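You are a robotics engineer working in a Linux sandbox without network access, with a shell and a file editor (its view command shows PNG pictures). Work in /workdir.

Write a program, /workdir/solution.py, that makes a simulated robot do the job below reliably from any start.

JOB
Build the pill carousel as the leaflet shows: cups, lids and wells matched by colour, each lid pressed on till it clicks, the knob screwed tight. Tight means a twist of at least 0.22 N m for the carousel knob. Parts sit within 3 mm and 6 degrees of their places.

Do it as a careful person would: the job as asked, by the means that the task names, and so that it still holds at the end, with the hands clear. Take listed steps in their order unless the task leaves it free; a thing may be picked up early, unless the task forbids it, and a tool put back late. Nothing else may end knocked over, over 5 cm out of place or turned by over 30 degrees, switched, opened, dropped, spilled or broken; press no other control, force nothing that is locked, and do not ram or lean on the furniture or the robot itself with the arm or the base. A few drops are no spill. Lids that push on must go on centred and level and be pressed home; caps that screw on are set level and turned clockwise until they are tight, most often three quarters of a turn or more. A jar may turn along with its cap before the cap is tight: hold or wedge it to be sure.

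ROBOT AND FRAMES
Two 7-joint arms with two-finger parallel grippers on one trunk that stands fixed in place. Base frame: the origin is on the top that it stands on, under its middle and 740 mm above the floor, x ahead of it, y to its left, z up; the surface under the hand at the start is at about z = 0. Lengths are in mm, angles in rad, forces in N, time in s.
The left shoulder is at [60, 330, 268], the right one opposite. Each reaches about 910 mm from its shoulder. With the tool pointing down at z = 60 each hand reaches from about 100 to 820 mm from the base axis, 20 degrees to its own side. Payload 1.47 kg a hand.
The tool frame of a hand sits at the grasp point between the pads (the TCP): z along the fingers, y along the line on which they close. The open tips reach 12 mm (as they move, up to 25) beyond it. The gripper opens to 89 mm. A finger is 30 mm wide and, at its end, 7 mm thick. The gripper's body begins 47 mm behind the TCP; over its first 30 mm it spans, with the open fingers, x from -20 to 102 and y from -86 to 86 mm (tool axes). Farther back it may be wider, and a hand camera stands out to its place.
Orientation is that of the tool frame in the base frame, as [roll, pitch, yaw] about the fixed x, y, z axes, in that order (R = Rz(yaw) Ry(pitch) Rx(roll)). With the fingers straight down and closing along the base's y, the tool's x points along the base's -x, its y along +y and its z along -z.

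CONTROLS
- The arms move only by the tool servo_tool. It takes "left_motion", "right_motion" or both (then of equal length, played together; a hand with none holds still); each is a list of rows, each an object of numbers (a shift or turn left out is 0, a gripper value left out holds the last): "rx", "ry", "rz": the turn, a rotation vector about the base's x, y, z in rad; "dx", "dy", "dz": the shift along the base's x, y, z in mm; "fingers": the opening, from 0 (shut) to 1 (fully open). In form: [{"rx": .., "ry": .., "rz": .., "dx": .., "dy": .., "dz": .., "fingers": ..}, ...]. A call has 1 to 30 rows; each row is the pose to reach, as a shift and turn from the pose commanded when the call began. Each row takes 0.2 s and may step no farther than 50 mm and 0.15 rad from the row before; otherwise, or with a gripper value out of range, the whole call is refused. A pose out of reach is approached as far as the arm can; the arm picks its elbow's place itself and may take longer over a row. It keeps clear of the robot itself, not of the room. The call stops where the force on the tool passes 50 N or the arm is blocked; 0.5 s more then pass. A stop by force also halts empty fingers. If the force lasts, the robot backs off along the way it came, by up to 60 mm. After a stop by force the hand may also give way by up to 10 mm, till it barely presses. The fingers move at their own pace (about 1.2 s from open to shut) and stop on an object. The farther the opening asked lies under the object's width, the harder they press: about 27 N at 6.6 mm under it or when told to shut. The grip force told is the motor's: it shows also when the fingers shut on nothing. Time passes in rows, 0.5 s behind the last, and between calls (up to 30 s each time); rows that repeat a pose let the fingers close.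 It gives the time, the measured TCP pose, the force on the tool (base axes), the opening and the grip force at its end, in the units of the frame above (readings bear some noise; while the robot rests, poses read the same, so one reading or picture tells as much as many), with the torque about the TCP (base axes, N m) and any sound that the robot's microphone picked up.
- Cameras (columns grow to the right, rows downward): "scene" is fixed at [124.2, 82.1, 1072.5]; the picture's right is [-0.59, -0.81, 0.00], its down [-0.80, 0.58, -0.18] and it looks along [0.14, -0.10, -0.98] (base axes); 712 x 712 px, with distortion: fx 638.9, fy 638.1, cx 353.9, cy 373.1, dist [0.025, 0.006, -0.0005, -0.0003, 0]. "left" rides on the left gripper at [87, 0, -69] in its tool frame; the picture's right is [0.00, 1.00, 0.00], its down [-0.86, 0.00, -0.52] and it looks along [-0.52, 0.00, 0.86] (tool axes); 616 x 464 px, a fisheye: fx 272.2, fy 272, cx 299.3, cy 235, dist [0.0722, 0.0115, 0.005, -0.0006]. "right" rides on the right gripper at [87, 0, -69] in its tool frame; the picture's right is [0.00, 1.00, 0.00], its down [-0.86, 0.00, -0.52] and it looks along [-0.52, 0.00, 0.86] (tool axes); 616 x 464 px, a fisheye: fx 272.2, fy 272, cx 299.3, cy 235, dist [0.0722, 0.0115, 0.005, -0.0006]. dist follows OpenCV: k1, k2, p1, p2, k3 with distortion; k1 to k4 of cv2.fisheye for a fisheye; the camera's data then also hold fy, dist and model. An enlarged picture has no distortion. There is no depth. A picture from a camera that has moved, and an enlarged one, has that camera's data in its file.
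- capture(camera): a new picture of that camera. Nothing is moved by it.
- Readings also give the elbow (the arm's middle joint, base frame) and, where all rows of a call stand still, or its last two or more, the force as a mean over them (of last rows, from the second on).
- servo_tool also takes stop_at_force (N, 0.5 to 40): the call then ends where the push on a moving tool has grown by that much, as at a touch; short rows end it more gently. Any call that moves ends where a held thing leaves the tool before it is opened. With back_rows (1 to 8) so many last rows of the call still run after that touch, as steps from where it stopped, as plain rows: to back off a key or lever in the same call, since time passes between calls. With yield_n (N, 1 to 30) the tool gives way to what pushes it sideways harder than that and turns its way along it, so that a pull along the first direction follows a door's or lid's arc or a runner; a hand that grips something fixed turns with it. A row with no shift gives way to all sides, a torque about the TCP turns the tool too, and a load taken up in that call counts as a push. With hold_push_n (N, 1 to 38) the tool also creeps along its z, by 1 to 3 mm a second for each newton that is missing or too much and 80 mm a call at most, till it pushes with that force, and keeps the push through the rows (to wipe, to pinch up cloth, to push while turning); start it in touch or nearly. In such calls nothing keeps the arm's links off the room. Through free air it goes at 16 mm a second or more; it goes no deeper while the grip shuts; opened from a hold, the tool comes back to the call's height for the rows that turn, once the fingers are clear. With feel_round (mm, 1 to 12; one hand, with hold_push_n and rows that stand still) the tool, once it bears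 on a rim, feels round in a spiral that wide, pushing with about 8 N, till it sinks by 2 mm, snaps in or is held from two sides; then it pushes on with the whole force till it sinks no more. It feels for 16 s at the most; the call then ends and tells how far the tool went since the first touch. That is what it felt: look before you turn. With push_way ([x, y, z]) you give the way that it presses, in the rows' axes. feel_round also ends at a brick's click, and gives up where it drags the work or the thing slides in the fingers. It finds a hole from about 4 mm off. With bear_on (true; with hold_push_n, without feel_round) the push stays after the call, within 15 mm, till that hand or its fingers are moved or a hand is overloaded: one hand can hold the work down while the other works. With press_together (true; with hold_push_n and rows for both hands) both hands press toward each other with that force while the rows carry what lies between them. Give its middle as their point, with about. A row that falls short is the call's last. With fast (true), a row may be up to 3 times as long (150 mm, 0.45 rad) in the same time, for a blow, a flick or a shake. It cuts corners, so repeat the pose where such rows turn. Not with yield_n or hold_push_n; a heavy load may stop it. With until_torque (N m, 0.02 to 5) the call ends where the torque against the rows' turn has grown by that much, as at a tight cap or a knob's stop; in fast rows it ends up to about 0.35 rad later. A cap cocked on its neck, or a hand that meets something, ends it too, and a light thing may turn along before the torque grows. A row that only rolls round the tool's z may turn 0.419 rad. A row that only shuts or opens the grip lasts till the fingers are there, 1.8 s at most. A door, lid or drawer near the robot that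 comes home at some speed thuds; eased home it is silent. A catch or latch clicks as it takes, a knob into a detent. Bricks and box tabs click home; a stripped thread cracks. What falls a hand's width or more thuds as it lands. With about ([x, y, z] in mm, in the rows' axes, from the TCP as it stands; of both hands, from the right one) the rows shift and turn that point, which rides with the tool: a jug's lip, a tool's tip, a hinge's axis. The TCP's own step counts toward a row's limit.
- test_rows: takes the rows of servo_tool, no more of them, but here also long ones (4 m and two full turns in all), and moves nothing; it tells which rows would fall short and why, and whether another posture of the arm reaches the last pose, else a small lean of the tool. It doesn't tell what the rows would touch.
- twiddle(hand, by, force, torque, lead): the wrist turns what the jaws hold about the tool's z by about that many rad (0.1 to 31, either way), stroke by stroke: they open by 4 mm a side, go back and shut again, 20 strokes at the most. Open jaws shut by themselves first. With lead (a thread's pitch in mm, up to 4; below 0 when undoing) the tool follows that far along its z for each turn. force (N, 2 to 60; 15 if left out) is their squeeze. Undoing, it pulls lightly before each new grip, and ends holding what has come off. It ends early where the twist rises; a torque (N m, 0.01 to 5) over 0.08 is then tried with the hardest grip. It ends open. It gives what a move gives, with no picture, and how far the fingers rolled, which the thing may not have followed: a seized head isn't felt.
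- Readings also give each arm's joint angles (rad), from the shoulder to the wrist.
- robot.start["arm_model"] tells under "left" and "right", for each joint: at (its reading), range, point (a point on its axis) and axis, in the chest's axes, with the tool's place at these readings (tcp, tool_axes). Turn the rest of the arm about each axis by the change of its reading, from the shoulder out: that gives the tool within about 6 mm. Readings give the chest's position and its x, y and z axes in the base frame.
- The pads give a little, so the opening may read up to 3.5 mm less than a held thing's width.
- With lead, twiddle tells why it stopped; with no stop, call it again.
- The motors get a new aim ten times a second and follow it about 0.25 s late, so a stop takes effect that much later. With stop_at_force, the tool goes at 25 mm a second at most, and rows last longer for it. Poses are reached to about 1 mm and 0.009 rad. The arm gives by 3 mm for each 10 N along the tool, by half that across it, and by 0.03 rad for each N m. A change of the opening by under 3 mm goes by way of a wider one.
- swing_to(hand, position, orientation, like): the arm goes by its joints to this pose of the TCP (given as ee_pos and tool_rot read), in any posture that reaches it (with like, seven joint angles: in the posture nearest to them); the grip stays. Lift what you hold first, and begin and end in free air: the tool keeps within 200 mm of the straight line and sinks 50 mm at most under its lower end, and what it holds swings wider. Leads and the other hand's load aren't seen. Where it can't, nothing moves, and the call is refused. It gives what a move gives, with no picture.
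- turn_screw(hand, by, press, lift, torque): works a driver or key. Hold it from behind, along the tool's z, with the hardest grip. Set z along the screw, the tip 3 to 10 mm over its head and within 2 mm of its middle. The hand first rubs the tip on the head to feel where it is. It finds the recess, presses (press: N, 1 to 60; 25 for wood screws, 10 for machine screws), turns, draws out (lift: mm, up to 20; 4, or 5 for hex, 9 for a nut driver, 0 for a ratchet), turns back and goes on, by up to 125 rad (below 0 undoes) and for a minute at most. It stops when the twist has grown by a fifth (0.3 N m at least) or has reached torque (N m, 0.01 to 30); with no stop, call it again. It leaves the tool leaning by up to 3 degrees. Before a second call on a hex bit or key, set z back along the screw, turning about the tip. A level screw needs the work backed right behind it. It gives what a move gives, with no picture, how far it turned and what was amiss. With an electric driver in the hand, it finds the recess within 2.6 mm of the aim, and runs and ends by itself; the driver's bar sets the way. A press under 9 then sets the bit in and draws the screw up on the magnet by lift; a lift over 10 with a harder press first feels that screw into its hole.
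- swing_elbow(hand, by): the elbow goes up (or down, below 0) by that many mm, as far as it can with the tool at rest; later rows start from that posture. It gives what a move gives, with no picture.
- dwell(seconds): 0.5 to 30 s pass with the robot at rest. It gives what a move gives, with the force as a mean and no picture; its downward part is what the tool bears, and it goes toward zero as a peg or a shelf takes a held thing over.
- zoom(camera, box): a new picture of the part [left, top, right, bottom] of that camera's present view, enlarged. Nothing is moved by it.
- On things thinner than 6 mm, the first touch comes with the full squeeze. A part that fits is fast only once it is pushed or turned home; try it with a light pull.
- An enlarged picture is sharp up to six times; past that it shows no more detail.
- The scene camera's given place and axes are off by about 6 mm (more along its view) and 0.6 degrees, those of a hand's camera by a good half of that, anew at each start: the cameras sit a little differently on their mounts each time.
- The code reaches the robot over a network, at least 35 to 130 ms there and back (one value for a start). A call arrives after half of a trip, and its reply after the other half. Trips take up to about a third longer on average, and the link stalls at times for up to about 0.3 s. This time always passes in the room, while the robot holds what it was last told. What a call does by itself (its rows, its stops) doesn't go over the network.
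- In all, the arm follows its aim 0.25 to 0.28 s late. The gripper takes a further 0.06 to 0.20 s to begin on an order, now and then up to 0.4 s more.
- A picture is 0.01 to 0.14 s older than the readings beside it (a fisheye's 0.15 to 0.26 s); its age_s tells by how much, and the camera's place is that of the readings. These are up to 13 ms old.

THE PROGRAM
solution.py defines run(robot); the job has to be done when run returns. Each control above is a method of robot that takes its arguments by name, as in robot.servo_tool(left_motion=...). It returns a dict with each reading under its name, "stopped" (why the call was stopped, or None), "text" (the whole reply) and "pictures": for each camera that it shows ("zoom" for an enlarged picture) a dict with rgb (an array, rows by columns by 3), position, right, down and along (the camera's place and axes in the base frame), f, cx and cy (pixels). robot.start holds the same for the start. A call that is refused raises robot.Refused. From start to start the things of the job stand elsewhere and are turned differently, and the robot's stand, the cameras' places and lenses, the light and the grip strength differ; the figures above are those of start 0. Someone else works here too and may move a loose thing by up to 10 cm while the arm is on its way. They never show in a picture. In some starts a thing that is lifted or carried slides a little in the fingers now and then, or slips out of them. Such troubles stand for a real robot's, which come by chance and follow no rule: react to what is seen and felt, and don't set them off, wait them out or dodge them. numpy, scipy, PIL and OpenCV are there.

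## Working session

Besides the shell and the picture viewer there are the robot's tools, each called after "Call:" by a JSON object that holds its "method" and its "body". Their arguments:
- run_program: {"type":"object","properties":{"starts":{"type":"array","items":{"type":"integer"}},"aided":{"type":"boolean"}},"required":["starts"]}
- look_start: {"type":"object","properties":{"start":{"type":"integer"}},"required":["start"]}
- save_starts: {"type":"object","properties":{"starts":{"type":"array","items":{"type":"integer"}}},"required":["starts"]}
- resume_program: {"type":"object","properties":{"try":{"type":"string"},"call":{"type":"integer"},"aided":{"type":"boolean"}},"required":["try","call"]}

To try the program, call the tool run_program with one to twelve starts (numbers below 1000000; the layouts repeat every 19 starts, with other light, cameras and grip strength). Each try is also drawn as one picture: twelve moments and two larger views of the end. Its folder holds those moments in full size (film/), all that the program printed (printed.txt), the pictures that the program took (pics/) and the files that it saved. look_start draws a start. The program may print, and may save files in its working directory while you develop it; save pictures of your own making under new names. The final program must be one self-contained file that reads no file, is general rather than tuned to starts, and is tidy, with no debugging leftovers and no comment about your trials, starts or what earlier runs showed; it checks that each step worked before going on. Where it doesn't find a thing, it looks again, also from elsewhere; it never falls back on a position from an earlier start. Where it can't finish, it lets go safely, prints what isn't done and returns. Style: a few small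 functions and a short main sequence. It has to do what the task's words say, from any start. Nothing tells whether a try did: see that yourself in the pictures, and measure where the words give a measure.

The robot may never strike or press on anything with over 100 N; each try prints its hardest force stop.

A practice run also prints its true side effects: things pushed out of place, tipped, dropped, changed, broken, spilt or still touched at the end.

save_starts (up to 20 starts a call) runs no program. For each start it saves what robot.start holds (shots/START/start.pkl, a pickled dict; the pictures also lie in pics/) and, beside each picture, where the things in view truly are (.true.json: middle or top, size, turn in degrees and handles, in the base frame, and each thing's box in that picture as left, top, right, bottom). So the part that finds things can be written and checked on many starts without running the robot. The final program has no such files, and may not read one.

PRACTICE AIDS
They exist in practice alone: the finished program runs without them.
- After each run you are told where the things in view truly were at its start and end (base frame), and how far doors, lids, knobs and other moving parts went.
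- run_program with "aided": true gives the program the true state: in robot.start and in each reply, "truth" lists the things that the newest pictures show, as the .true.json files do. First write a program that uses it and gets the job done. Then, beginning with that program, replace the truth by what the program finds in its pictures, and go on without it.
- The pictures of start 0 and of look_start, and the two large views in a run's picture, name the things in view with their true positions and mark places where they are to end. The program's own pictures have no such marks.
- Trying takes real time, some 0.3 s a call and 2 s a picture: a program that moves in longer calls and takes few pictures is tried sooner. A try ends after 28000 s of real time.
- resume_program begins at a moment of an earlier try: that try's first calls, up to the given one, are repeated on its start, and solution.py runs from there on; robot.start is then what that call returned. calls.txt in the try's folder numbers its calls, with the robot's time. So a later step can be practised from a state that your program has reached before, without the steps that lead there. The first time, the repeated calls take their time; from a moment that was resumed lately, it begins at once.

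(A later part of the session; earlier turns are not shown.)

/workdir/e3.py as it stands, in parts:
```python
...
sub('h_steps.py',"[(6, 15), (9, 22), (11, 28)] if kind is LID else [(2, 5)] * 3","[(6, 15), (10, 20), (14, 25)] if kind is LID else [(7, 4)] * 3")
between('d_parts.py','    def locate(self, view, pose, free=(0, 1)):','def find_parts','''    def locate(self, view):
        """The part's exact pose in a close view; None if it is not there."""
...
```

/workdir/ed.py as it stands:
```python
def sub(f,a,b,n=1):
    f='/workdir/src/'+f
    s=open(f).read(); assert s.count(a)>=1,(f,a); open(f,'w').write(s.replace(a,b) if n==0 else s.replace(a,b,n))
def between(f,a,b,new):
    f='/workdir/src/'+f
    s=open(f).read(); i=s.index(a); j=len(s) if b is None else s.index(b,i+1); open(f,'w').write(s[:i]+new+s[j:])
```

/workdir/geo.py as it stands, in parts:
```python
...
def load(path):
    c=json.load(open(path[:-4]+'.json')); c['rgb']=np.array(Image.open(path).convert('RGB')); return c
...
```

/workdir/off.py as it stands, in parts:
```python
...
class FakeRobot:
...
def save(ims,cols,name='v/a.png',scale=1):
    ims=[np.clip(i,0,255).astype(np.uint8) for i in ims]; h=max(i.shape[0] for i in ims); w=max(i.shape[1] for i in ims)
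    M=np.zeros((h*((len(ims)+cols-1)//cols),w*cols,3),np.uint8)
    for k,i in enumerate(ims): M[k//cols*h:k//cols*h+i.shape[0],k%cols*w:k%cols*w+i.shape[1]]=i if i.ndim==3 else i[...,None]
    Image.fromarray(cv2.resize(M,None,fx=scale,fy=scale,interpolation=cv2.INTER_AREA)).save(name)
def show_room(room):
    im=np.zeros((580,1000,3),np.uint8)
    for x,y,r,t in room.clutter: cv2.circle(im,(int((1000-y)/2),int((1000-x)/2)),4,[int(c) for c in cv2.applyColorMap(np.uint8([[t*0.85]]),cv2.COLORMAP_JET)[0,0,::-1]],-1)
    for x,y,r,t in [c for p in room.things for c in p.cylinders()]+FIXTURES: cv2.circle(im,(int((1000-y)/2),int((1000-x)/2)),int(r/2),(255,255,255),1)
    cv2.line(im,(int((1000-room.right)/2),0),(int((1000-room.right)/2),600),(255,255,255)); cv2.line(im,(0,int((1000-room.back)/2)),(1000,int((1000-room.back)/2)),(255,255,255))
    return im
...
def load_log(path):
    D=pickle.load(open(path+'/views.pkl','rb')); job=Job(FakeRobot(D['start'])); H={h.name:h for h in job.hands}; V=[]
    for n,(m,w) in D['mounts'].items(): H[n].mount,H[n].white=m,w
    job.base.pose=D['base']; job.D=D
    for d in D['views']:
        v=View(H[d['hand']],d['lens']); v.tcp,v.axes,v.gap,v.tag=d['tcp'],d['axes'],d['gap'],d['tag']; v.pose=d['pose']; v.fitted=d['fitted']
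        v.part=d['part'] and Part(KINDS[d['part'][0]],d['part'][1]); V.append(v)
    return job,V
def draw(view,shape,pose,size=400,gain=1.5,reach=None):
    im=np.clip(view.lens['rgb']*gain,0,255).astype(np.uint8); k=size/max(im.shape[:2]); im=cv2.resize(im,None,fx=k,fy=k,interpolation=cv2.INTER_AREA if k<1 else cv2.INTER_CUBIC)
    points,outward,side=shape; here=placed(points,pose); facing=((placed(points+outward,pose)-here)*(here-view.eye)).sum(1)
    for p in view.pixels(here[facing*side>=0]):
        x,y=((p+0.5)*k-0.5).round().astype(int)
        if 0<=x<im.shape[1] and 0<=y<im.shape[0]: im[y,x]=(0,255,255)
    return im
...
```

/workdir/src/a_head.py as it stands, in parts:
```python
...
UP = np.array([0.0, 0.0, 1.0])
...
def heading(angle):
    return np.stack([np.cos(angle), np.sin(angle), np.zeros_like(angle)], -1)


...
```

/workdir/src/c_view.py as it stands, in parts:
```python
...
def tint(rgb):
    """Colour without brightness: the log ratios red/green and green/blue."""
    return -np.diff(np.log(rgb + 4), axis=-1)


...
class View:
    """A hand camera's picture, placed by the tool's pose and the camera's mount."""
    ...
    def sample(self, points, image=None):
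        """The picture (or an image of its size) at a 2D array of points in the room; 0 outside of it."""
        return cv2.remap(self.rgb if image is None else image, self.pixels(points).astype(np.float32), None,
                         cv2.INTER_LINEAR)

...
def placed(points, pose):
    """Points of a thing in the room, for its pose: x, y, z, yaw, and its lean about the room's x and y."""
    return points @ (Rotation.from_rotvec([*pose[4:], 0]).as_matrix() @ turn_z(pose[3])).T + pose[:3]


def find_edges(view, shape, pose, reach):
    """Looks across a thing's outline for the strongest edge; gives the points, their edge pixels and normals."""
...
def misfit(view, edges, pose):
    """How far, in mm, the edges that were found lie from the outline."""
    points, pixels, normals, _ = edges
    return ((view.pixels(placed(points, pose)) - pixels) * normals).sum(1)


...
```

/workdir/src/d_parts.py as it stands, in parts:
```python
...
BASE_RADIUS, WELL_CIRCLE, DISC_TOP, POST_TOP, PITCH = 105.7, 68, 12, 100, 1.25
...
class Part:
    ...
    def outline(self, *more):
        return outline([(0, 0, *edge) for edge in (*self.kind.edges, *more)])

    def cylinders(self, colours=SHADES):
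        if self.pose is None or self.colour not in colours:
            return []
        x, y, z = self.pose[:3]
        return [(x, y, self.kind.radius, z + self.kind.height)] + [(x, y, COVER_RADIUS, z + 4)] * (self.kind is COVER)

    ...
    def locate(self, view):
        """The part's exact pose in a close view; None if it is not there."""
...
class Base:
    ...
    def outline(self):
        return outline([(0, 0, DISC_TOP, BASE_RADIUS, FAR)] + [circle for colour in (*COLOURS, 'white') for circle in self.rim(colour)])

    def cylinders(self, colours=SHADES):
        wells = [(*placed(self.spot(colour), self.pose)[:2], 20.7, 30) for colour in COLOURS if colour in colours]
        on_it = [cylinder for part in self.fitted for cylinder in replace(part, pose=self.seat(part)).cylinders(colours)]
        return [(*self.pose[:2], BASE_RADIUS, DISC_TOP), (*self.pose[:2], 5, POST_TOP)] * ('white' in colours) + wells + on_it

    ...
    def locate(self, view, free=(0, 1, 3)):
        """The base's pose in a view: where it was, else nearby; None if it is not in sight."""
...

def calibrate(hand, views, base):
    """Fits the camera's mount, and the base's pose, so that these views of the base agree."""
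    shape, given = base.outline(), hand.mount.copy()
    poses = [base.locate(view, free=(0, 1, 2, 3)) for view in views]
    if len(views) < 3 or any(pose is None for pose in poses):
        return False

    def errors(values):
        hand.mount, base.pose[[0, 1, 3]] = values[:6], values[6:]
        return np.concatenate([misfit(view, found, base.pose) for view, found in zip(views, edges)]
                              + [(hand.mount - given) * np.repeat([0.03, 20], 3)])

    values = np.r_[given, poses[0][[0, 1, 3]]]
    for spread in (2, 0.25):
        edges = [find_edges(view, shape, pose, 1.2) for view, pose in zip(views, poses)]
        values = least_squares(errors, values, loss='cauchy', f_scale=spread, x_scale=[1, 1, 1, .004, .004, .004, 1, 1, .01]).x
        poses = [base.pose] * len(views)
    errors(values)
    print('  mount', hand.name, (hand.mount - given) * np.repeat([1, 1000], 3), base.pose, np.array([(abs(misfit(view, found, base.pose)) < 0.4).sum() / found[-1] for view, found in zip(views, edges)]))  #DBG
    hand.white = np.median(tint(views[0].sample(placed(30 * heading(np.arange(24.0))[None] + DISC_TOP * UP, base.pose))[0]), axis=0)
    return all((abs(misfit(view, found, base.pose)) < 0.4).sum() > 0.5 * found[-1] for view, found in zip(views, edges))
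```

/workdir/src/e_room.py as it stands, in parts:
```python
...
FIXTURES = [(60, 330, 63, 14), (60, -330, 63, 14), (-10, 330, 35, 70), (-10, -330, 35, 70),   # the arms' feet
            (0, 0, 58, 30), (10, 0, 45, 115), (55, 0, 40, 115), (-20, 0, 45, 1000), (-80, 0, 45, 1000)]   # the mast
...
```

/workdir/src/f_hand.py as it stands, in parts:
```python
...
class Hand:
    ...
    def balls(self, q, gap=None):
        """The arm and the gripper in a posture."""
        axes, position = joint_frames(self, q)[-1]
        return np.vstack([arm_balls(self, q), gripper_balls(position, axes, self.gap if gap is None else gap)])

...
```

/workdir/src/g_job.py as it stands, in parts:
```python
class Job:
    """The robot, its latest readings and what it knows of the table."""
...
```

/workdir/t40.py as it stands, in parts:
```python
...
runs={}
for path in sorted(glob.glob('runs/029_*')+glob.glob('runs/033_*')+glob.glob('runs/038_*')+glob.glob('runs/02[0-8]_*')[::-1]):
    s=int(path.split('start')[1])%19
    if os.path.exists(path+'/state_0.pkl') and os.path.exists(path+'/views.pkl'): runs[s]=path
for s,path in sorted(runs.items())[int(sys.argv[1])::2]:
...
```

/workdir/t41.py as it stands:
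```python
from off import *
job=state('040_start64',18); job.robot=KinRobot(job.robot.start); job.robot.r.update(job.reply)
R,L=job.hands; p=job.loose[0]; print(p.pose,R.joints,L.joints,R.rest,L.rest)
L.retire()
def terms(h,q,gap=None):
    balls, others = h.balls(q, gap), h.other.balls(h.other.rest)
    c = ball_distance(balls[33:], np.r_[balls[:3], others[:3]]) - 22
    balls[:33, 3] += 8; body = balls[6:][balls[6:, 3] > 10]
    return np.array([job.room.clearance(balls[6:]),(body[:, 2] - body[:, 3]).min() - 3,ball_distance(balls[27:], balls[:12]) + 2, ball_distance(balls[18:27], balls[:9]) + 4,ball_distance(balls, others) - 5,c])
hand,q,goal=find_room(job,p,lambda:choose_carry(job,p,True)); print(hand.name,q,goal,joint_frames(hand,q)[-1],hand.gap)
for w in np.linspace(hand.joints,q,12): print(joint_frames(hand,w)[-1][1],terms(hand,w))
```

```bash
cd /workdir; export OMP_NUM_THREADS=1; cat runs/040_start69/calls.txt | awk '{printf "%s:%s ",$1,$4}'; echo; ls runs/040_start69/pics | tr '\n' ' ' | cut -c1-1500
```

```text
1:swing_to 2:swing_to 3:swing_to 4:dwell 5:capture 6:swing_to 7:dwell 8:capture 9:swing_to 10:dwell 11:capture 12:swing_to 13:dwell 14:capture 15:swing_to 16:dwell 17:capture 18:swing_to 19:dwell 20:zoom 21:capture 22:swing_to 23:dwell 24:zoom 25:swing_to 26:dwell 27:zoom 28:swing_to 29:dwell 30:zoom 31:capture 32:swing_to 33:swing_to 34:swing_to 35:dwell 36:zoom 37:capture 38:swing_to 39:dwell 40:zoom 41:swing_to 42:dwell 43:zoom 44:capture 45:swing_to 46:dwell 47:capture 48:swing_to 49:dwell 50:capture 51:swing_to 52:dwell 53:capture 54:swing_to 55:dwell 56:zoom 57:capture 58:swing_to 59:dwell 60:zoom 61:swing_to 62:dwell 63:zoom 64:swing_to 65:dwell 66:zoom 67:capture 68:swing_to 69:dwell 70:capture 71:swing_to 72:dwell 73:capture 74:swing_to 75:dwell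 76:capture 77:swing_to 78:dwell 79:zoom 80:capture 81:swing_to 82:dwell 83:zoom 84:swing_to 85:dwell 86:zoom 87:swing_to 88:dwell 89:zoom 90:capture 91:swing_to 92:dwell 93:capture 94:swing_to 95:dwell 96:capture 97:swing_to 98:dwell 99:capture 
000_left.json 000_left.png 000_right.json 000_right.png 000_scene.json 000_scene.png 006_right.json 006_right.png 010_right.json 010_right.png 014_left.json 014_left.png 017_left.json 017_left.png 021_left.json 021_left.png 025_zoom.json 025_zoom.png 026_right.json 026_right.png 030_zoom.json 030_zoom.png 034_zoom.json 034_zoom.png 037_zoom.json 037_zoom.png 038_right.json 038_right.png 045_zoom.json 045_zoom.png 046_left.json 046_left.png 049_zoom.json 049_zoom.png 053_zoom.json 053_zoom.png 054_left.json 054_left.png 058_left.json 058_left.png 061_left.json 061_left.png 065_left.json 065_left.png 069_zoom.json 069_zoom.png 070_left.json 070_left.png 074_zoom.json 074_zoom.png 078_zoom.json 078_zoom.png 081_zoom.json 081_zoom.png 082_left.json 082_left.png 086_left.json 086_left.png 089_left.json 089_left.png 093_left.json 093_left.png 096_zoom.json 096_zoom.png 097_left.json 097_left.png 101_zoom.json 101_zoom.png 104_zoom.json 104_zoom.png 108_zoom.json 108_zoom.png 109_left.json 109_left.png 113_left.json 113_left.png 116_left.json 116_left.png 120_left.json 120_left.png 
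```

```bash
cd /workdir; export OMP_NUM_THREADS=1; python - <<'E'
from off import *
P='runs/040_start69/pics/'
ims=[cv2.resize(np.array(Image.open(P+f'{n:03d}_zoom.png').convert('RGB')),(380,380),interpolation=cv2.INTER_AREA) for n in (25,30,34,37,45,49,53,69,74,78,81,96)]
save(ims,4)
E
cat runs/040_start69/pics/049_zoom.json | tr -d ' \n' | cut -c1-600; grep -h "mount" runs/0[234]*/printed.txt | awk '{print $0}' | sed 's/\[/ /g;s/\]/ /g' | awk '{t=sqrt($3^2+$4^2+$5^2); r=sqrt($6^2+$7^2+$8^2); printf "%.0f/%.0f ", t, r}'
```

```text
{"position":[346.0,-47.9,244.6],"right":[0.4747,-0.8802,-0.0035],"down":[-0.7514,-0.4073,0.5192],"along":[-0.4585,-0.2438,-0.8547],"f":467.8,"cx":42.9,"cy":435.3,"age_s":0.203}
6/6 8/4 1/6 3/4 3/12 3/9 5/7 4/10 4/10 6/6 6/8 9/10 10/9 3/5 14/4 10/8 2/9 9/2 3/4 9/4 1/11 5/8 10/10 5/8 2/8 3/4 4/6 6/10 2/8 2/4 7/10 4/8 3/5 3/7 3/8 5/3 1/12 5/9 4/14 2/5 3/5 6/11 4/5 8/6 3/3 6/10 3/4 6/10 5/3 8/7 4/5 4/9 6/6 5/7 5/11 4/5 2/6 3/8 7/8 2/5 1/3 7/9 7/10 2/10 3/10 4/5 4/5 5/10 4/4 4/6 6/3 8/9 5/4 5/6 5/15 7/6 7/9 6/5 4/8 3/6 5/4 5/4 4/9 8/7 3/4 5/9 3/3 9/3 3/10 5/9 9/9 9/18 4/4 6/9 8/8 5/5 1/7 6/10 
```

View /workdir/v/a.png

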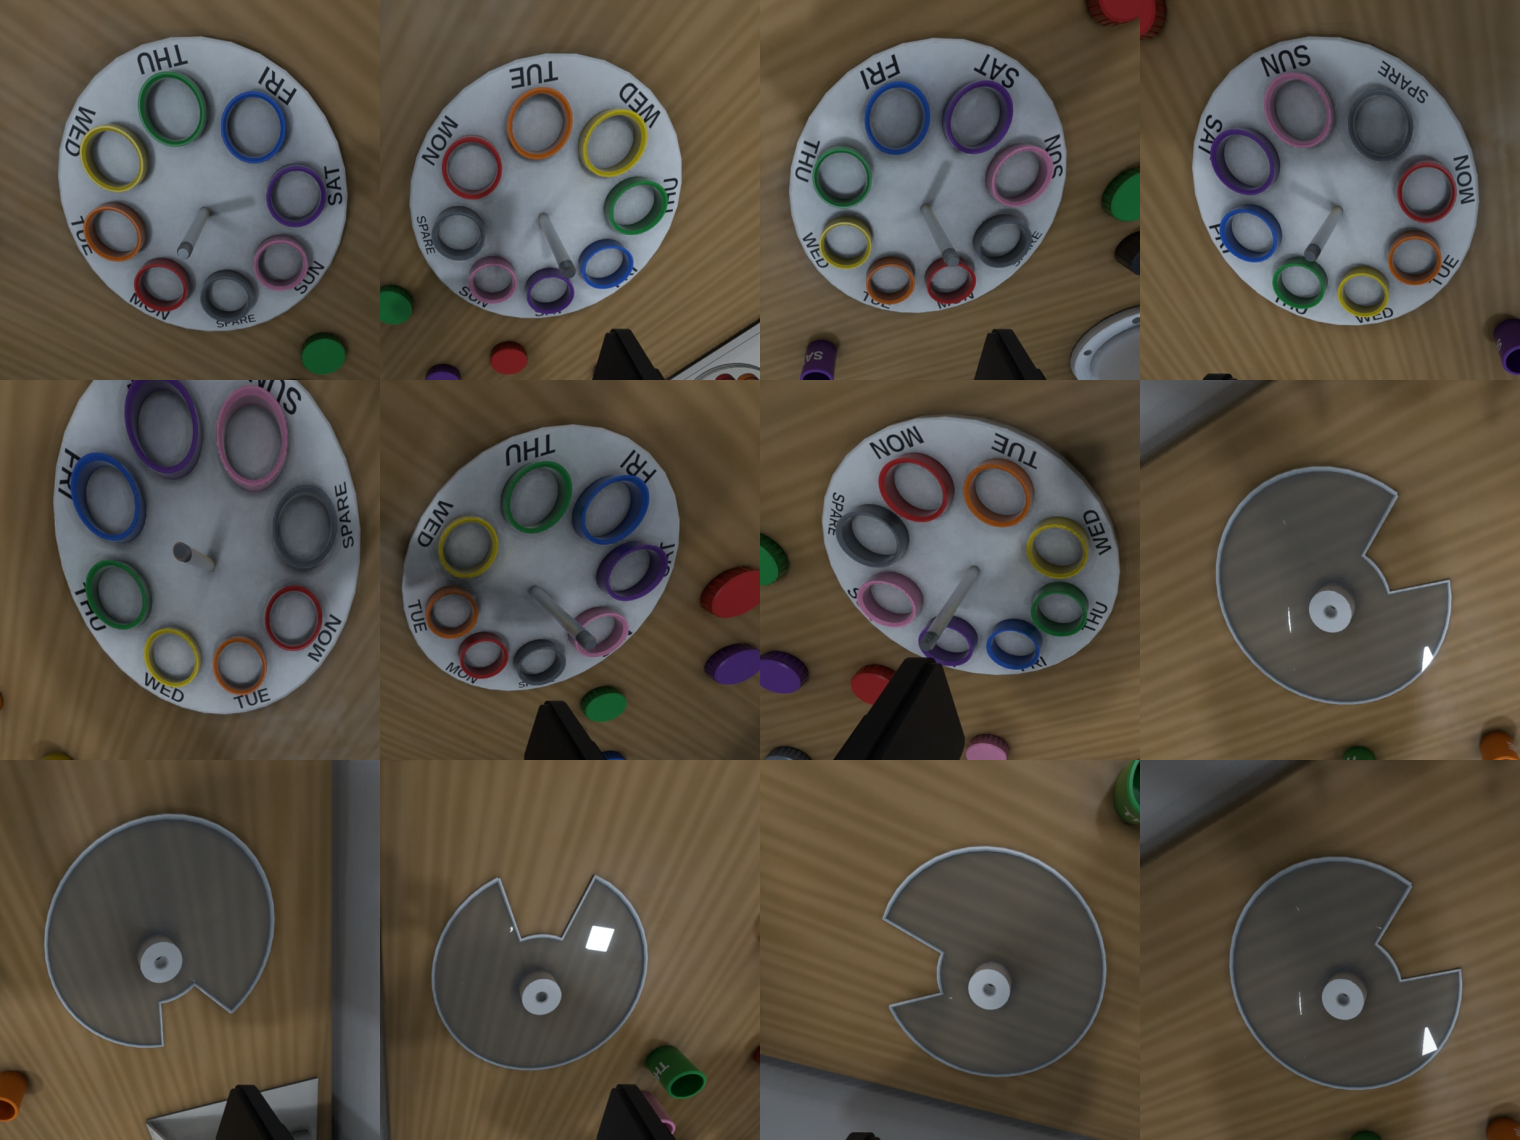

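```bash
cd /workdir; export OMP_NUM_THREADS=1; cat >> off.py <<'E'
import json
def file_view(hand,path,mount):
    L=json.load(open(path+'.json')); L['rgb']=np.array(Image.open(path+'.png').convert('RGB'))
    v=View(hand,L); cam=Rotation.from_matrix(np.c_[L['right'],L['down'],L['along']]).as_matrix()
    v.axes=cam@Rotation.from_rotvec(mount[3:]).as_matrix().T; v.tcp=np.array(L['position'])-v.axes@mount[:3]; return v
def calib_views(run):
    """the close views of each hand in the survey"""
    D=pickle.load(open(run+'/views.pkl','rb')); job=Job(FakeRobot(D['start'])); R,L=job.hands
    files=sorted(f[:-5] for f in glob.glob(run+'/pics/*.json')); first=next(i for i,f in enumerate(files) if f.endswith('zoom')); out={R:[],L:[]}; hand=R; whole=0
    for i,f in enumerate(files[first:first+13],first):
        if f.endswith('zoom'):
            if files[i+1].endswith('left'): hand=L
            out[hand].append(file_view(hand,f,hand.mount))
        elif f.endswith('left'):
            whole+=1
            if whole==2: break
    return job,out,D
E
cat > t42.py <<'E'
from off import *
job,V,D=calib_views('runs/040_start69'); R,L=job.hands; print(len(V[R]),len(V[L]))
job.base.pose[:2]=317,-178
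print(calibrate(R,V[R],job.base))
ims=[]
for v in V[L]:
    p=job.base.locate(v,free=(0,1,2,3)); print(p,job.base.note); ims.append(draw(v,job.base.outline(),p,size=600,gain=2))
print(calibrate(L,V[L],job.base))
ims+=[draw(v,job.base.outline(),job.base.pose,size=600,gain=2) for v in V[L]]
save(ims,3)
E
python t42.py
```

```text
4 3
  mount right [-4.9   3.18  6.45 -4.69 -0.18 -5.69] [ 317.37 -177.94    0.      3.1     0.      0.  ] [0.8  0.88 0.77 0.9 ]
True
[ 318.68 -185.37    7.03    3.1     0.      0.  ] (0.91, 0.98)
[ 321.48 -176.7     3.2     3.09    0.      0.  ] (0.33, 0.9)
[ 310.27 -173.95    5.62    3.1     0.      0.  ] (0.81, 0.97)
  mount left [-6.34 -0.34  7.08 -0.03 -5.96 -4.02] [ 316.82 -177.63    0.      3.11    0.      0.  ] [0.89 0.49 0.86]
False
```

```bash
cd /workdir; export OMP_NUM_THREADS=1; cat > e1.py <<'E'
from ed import *
between('d_parts.py','def calibrate(',None,'''def calibrate(hand, views, base):
    """Fits the camera's mount, and the base's pose, so that these views of the base agree; tells whether they do."""
    shape, given = base.outline(), np.r_[hand.mount, base.pose[[0, 1, 3]]]
    found = [(view, pose) for view in views if (pose := base.locate(view, free=(0, 1, 2, 3))) is not None]
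    if len(found) < 3:
        return False

    def errors(values):
        hand.mount, base.pose[[0, 1, 3]] = values[:6], values[6:]
        return np.concatenate([misfit(view, seen, base.pose) for view, seen in edges] + [(values - given)[:6] * np.repeat([0.03, 20], 3)])

    values, edges = np.r_[hand.mount, found[0][1][[0, 1, 3]]], [(view, find_edges(view, shape, pose, 1.2)) for view, pose in found]
    for spread, reach in (2, 2.5), (0.6, 2), (0.4, 1.5), (0.3, 1.2), (0.25, 1.2):
        values = least_squares(errors, values, loss='cauchy', f_scale=spread, x_scale=[1, 1, 1, .004, .004, .004, 1, 1, .01]).x
        errors(values)
        edges = [(view, find_edges(view, shape, base.pose, reach)) for view, _ in found]
    agreeing = [view for view, seen in edges if (abs(misfit(view, seen, base.pose)) < 0.4).sum() > 0.6 * seen[-1]]
    print('  mount', hand.name, (values - given)[:6] * np.repeat([1, 1000], 3), base.pose, np.array([(abs(misfit(view, seen, base.pose)) < 0.4).sum() / seen[-1] for view, seen in edges]))  #DBG
    if len(agreeing) < 3:
        errors(given)
        return False
    disc = placed(30 * heading(np.arange(24.0))[None] + DISC_TOP * UP, base.pose)
    hand.white = np.median(tint(agreeing[0].sample(disc)[0]), axis=0)
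    return True


''')
E
python e1.py; cat > t43.py <<'E'
from off import *
import sys,io,contextlib,off
runs=sorted(glob.glob('runs/038_*')+glob.glob('runs/040_*'))[int(sys.argv[1])::2]
rng=np.random.default_rng(0)
for run in runs:
    job,V,D=calib_views(run); row=run[5:]
    b=D['base'] if '69' not in run else np.array([317,-178,0,0,0,0.])
    if 'state_0.pkl' in __import__('os').listdir(run): b=pickle.load(open(run+'/state_0.pkl','rb'))['base']
    for h in job.hands:
        given=h.mount.copy(); res=[]
        for k in range(3):
            h.mount=given+(k>0)*rng.normal(0,1,6)*np.repeat([4,0.007],3); job.base.pose=np.r_[b[:2]+rng.normal(0,4,2),0,0,0,0]
            with contextlib.redirect_stdout(io.StringIO()) as s: ok=calibrate(h,V[h],job.base)
            d=(h.mount-D['mounts'][h.name][0]); sh=s.getvalue().split('[')[-1].strip(']\n').split()
            res.append('%s%.1f/%.1f/%s'%('' if ok else 'FAIL',np.linalg.norm(d[:3]),1000*np.linalg.norm(d[3:]),min(sh) if sh else '-'))
        row+=' %s%d '%(h.name[0],len(V[h]))+' '.join(res)
    print(row,flush=True)
E
(python t43.py 0 > /tmp/o0 2>&1 & python t43.py 1 > /tmp/o1 2>&1; wait); cat /tmp/o0 /tmp/o1 | sort
```

```text
038_start41 r4 0.3/4.6/0.77 0.3/4.5/0.77 0.3/4.6/0.77 l4 1.4/5.4/0.84 1.4/5.3/0.84 1.4/5.3/0.84
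038_start42 r4 0.8/2.3/0.85 0.8/2.3/0.85 0.8/2.3/0.85 l4 0.3/2.1/0.87 0.3/2.1/0.87 0.3/2.1/0.87
038_start43 r4 1.6/7.3/0.84 1.6/7.3/0.84 1.6/7.3/0.84 l4 0.5/3.8/0.79 0.5/3.8/0.79 0.5/3.8/0.79
038_start45 r4 1.0/1.8/0.87 1.0/1.8/0.87 1.0/1.8/0.87 l4 1.2/3.8/0.85 1.2/3.8/0.85 1.2/3.8/0.85
038_start46 r4 0.6/4.2/0.85 0.6/4.2/0.85 0.6/4.2/0.85 l4 1.1/2.2/0.84 1.1/2.2/0.84 1.1/2.2/0.84
038_start50 r4 1.5/2.1/0.81 1.5/2.1/0.81 1.5/2.1/0.82 l3 2.0/17.6/0.84 2.0/17.6/0.84 FAIL16.9/15.2/-
038_start51 r4 0.8/3.7/0.78 0.8/3.7/0.78 0.8/3.7/0.78 l4 1.4/4.1/0.78 1.4/4.1/0.78 1.4/4.1/0.78
038_start52 r4 1.0/4.7/0.87 1.0/4.7/0.87 1.0/4.7/0.87 l4 1.8/5.4/0.82 1.0/4.3/0.87 1.8/5.4/0.82
038_start53 r4 1.0/2.2/0.85 1.0/2.2/0.85 1.0/2.2/0.85 l4 0.6/2.4/0.82 0.6/2.4/0.82 0.6/2.4/0.82
038_start54 r4 1.2/3.4/0.82 1.2/3.4/0.82 1.2/3.5/0.82 l4 1.5/1.3/0.85 1.5/1.4/0.85 1.5/1.4/0.85
038_start55 r4 0.8/3.8/0.84 0.8/3.8/0.84 0.8/3.8/0.84 l3 1.4/0.9/0.84 FAIL11.1/3.5/- 1.4/0.9/0.84
038_start56 r4 1.1/2.8/0.87 1.1/2.8/0.87 1.0/2.8/0.87 l4 1.5/0.7/0.86 1.5/0.7/0.86 1.5/0.7/0.86
040_start57 r4 0.7/3.1/0.82 0.7/3.0/0.82 0.7/3.0/0.82 l4 1.0/3.7/0.82 1.1/2.7/0.82 1.0/3.7/0.82
040_start58 r4 0.4/1.7/0.84 0.4/1.7/0.84 0.4/1.7/0.84 l4 1.1/4.5/0.85 1.1/4.5/0.85 1.1/4.5/0.84
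040_start59 r4 0.5/1.5/0.73 0.5/1.5/0.74 0.5/1.5/0.73 l4 0.9/1.3/0.84 0.9/1.3/0.84 0.9/1.3/0.84
040_start63 r4 1.0/2.1/0.82 0.9/2.1/0.82 0.9/2.1/0.82 l4 1.3/2.0/0.83 1.3/2.1/0.83 1.3/2.1/0.83
040_start64 r4 1.3/3.7/0.85 1.3/3.7/0.85 1.3/3.7/0.85 l4 0.6/4.1/0.84 0.6/4.2/0.84 0.7/3.3/0.86
040_start66 r4 0.8/4.4/0.82 0.8/4.4/0.82 0.8/4.4/0.82 l3 1.2/6.6/0.83 1.2/6.6/0.83 1.2/6.6/0.83
040_start67 r4 0.7/1.9/0.85 0.7/1.9/0.85 0.7/1.9/0.85 l4 1.1/3.2/0.84 1.1/3.2/0.84 1.1/3.2/0.84
040_start68 r4 0.4/4.3/0.85 0.4/4.3/0.85 0.4/4.3/0.85 l4 1.0/1.7/0.86 1.0/1.7/0.86 1.0/1.7/0.86
040_start69 r4 1.0/3.0/0.77 1.0/3.0/0.77 1.0/3.0/0.77 l3 2.0/18.3/0.85 2.0/18.3/0.85 FAIL12.5/15.5/-
040_start72 r4 0.5/2.1/0.8 0.5/2.1/0.81 0.5/2.1/0.81 l4 0.8/1.2/0.84 0.8/1.2/0.83 0.8/1.2/0.84
040_start73 r4 0.5/0.5/0.86 0.6/0.5/0.86 0.5/0.5/0.86 l4 1.2/2.7/0.85 1.2/2.7/0.85 1.2/2.7/0.85
040_start74 r4 1.0/2.7/0.84 1.0/2.6/0.84 1.0/2.6/0.84 l3 0.9/15.5/0.83 0.9/15.5/0.83 0.9/15.5/0.83
```

```bash
cd /workdir; export OMP_NUM_THREADS=1; python - <<'E'
from off import *
run='runs/040_start74'
D=pickle.load(open(run+'/views.pkl','rb')); job=Job(FakeRobot(D['start']))
for h in job.hands:
    print(h.name,h.mount)
    for d in [d for d in D['views'] if d['hand']==h.name][:14]:
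        L=d['lens']; cam=d['axes'].T@np.c_[L['right'],L['down'],L['along']]
        print(d['tag'],(L['position']-d['tcp'])@d['axes']-h.mount[:3], 1000*(Rotation.from_matrix(cam)*Rotation.from_rotvec(h.mount[3:]).inv()).as_rotvec())
E
```

```text
right [ 87.3   -0.09 -69.5   -0.43  -0.43   1.53]
survey [0. 0. 0.] [-0. -0.  0.]
survey [-0.93 -0.61  0.07] [ 0.07 -0.59  0.69]
survey [-0.17 -0.59 -0.1 ] [-1.11 -0.7   0.24]
survey [-1.46 -0.32 -0.17] [ 0.17  0.02 -0.18]
survey [-1.32 -0.35 -0.31] [-0.57  1.01 -0.13]
survey [-0.35  0.58 -0.34] [-0.69 -0.17 -0.45]
take [-1.18 -0.16  0.1 ] [-0.56 -1.24  0.76]
base [-1.21  0.28 -0.03] [-1.04 -1.79  0.95]
held [-1.21  0.28 -0.03] [-1.07 -1.78  0.99]
base [-1.27  0.41  0.07] [-1.16 -0.82  1.21]
take [-0.82 -0.47 -0.17] [ 0.65 -0.67  0.31]
base [-1.16  0.07  0.  ] [-0.37 -1.05  0.19]
held [-1.16  0.07  0.  ] [-0.36 -0.96  0.18]
base [-1.22  0.2   0.  ] [-0.63 -1.29  0.39]
left [ 86.4    0.56 -69.9   -0.43  -0.43   1.53]
survey [0. 0. 0.] [ 0.  0. -0.]
survey [-0.06 -1.52  0.2 ] [-0.88 -0.41 -0.6 ]
survey [-0.44 -1.02  0.2 ] [-0.27 -0.36  0.23]
survey [ 1.18 -0.59  0.1 ] [-0.9  -0.29  0.42]
survey [ 0.09 -1.3   0.05] [-0.05  0.1   0.55]
survey [-0.1   0.31  0.37] [-1.52 -0.42 -0.75]
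take [ 1.08 -1.25  0.25] [ 0.43 -0.14 -0.98]
base [-0.29 -0.67  0.07] [-0.11  0.5   0.24]
held [-0.29 -0.67  0.07] [-0.16  0.5   0.24]
base [-0.57 -0.88 -0.03] [-0.44  0.31  0.26]
```

```bash
cd /workdir; export OMP_NUM_THREADS=1; cat > t44.py <<'E'
from off import *
import io,contextlib
for run in ('040_start63','040_start67','040_start72','040_start74','038_start50'):
    job,V=load_log('runs/'+run); job2,C,D=calib_views('runs/'+run); b=pickle.load(open('runs/'+run+'/state_0.pkl','rb'))['base']
    for h,h2 in zip(job.hands,job2.hands):
        given=h2.mount.copy(); job2.base.pose=b.copy()
        with contextlib.redirect_stdout(io.StringIO()): calibrate(h2,C[h2],job2.base)
        A,B=[],[]
        for v in V:
            if v.tag=='base' and v.hand is h and v.fitted<9:
                job.base.fitted=job.parts[:v.fitted]; job.base.pose=v.pose; a=job.base.locate(v)
                L=v.lens; cam=Rotation.from_matrix(np.c_[L['right'],L['down'],L['along']]).as_matrix()
                v.axes=cam@Rotation.from_rotvec(given[3:]).as_matrix().T; v.tcp=np.array(L['position'])-v.axes@given[:3]; v.hand=h2
                c=job.base.locate(v)
                if a is not None and c is not None: A.append(a[[0,1,3]]*(1,1,100)); B.append(c[[0,1,3]]*(1,1,100))
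        if len(A)>4: print(run,h.name,len(A),'tool',np.std(A,0),np.mean(A,0)-b[[0,1,3]]*(1,1,100),'picture',np.std(B,0),np.mean(B,0)-job2.base.pose[[0,1,3]]*(1,1,100))
E
python t44.py
```

```text
040_start63 left 13 tool [0.23 0.22 0.21] [-0.21 -0.03  0.17] picture [0.1  0.12 0.23] [-0.03  0.04  0.24]
040_start67 left 17 tool [0.19 0.2  0.07] [ 0.02 -0.02  0.14] picture [0.18 0.17 0.09] [0.06 0.16 0.06]
040_start72 left 17 tool [  0.21   0.23 313.61] [ -0.1   -0.08 295.77] picture [  0.16   0.18 309.29] [ -0.01   0.   258.82]
040_start74 right 15 tool [0.23 0.28 0.18] [1.72 0.74 1.21] picture [0.12 0.16 0.16] [0.07 0.06 0.1 ]
038_start50 right 21 tool [0.17 0.19 0.12] [-0.85 -0.28 -1.11] picture [0.17 0.2  0.14] [ 0.06  0.17 -0.12]
```

```bash
cd /workdir; export OMP_NUM_THREADS=1; cat >> t41.py <<'E'
def worst(h,q):
    b=h.balls(q); b[:33,3]+=8; b=b[6:]; T=np.vstack([job.room.clutter,FIXTURES,*(c for t in job.room.things for c in t.cylinders())])
    beside = np.linalg.norm(b[:, None, :2] - T[:, :2], axis=-1) - T[:, 2]; above = b[:, 2:3] - T[:, 3]
    A=np.hypot(beside.clip(0), above.clip(0)) + np.maximum(beside, above).clip(None, 0)-b[:,3:]
    i,j=np.unravel_index(A.argmin(),A.shape); print(i+6,b[i],T[j],A.min(),'wall',(b[:,1]-job.room.right-b[:,3]).min(),job.room.right)
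for w in np.linspace(hand.joints,q,12)[-3:]: worst(hand,w)
save([show_room(job.room)],1)
E
python t41.py | tail -3; grep -B6 "no clear way" runs/040_start66/printed.txt | cut -c1-200
```

```text
30 [ 54.26 -58.38 435.38  54.  ] [ -20.    0.   45. 1000.] -4.54111458380072 wall 41.367464312063646 -584.0
30 [ -0.3  -75.21 415.32  54.  ] [ -20.    0.   45. 1000.] -21.255196232711512 wall 30.066011062870302 -584.0
30 [ -47.07 -102.5   395.2    54.  ] [ -20.    0.   45. 1000.] 7.019551409032417 wall 16.97897245547813 -584.0
  places [(0.52, array([410., -68.,  12.])), (0.25, array([594., -96.,  12.])), (0.18, array([ 242., -240.,   70.])), (0.14, array([ 782., -136.,   12.]))]
  silhouette the white sleeve 3 [411.67 -66.49   0.     1.57  -1.8 ] [0.37 2.16 2.15] inside 0.76 beside 0.00 support 0.77
     hollow 0.029
     hollow 0.030
  turn the white sleeve right [417.47 -41.14  12.    -1.8    1.53  -0.35] Grip(foot=array([-7.73,  0.  , 33.18]), yaw=3.141592653589793, tilt=np.float64(0.6999999999999997), width=24) shift [455. -78.
843 take the white sleeve right [417.47 -41.14  12.    -1.8    1.53  -0.35] (0.9, 0.65) tilt 0.70 gap 23.5 grip Grip(foot=array([-7.95,  0.  , 33.32]), yaw=3.141592653589793, tilt=np.float64(0.6999999
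AGAIN the right arm has no clear way
```

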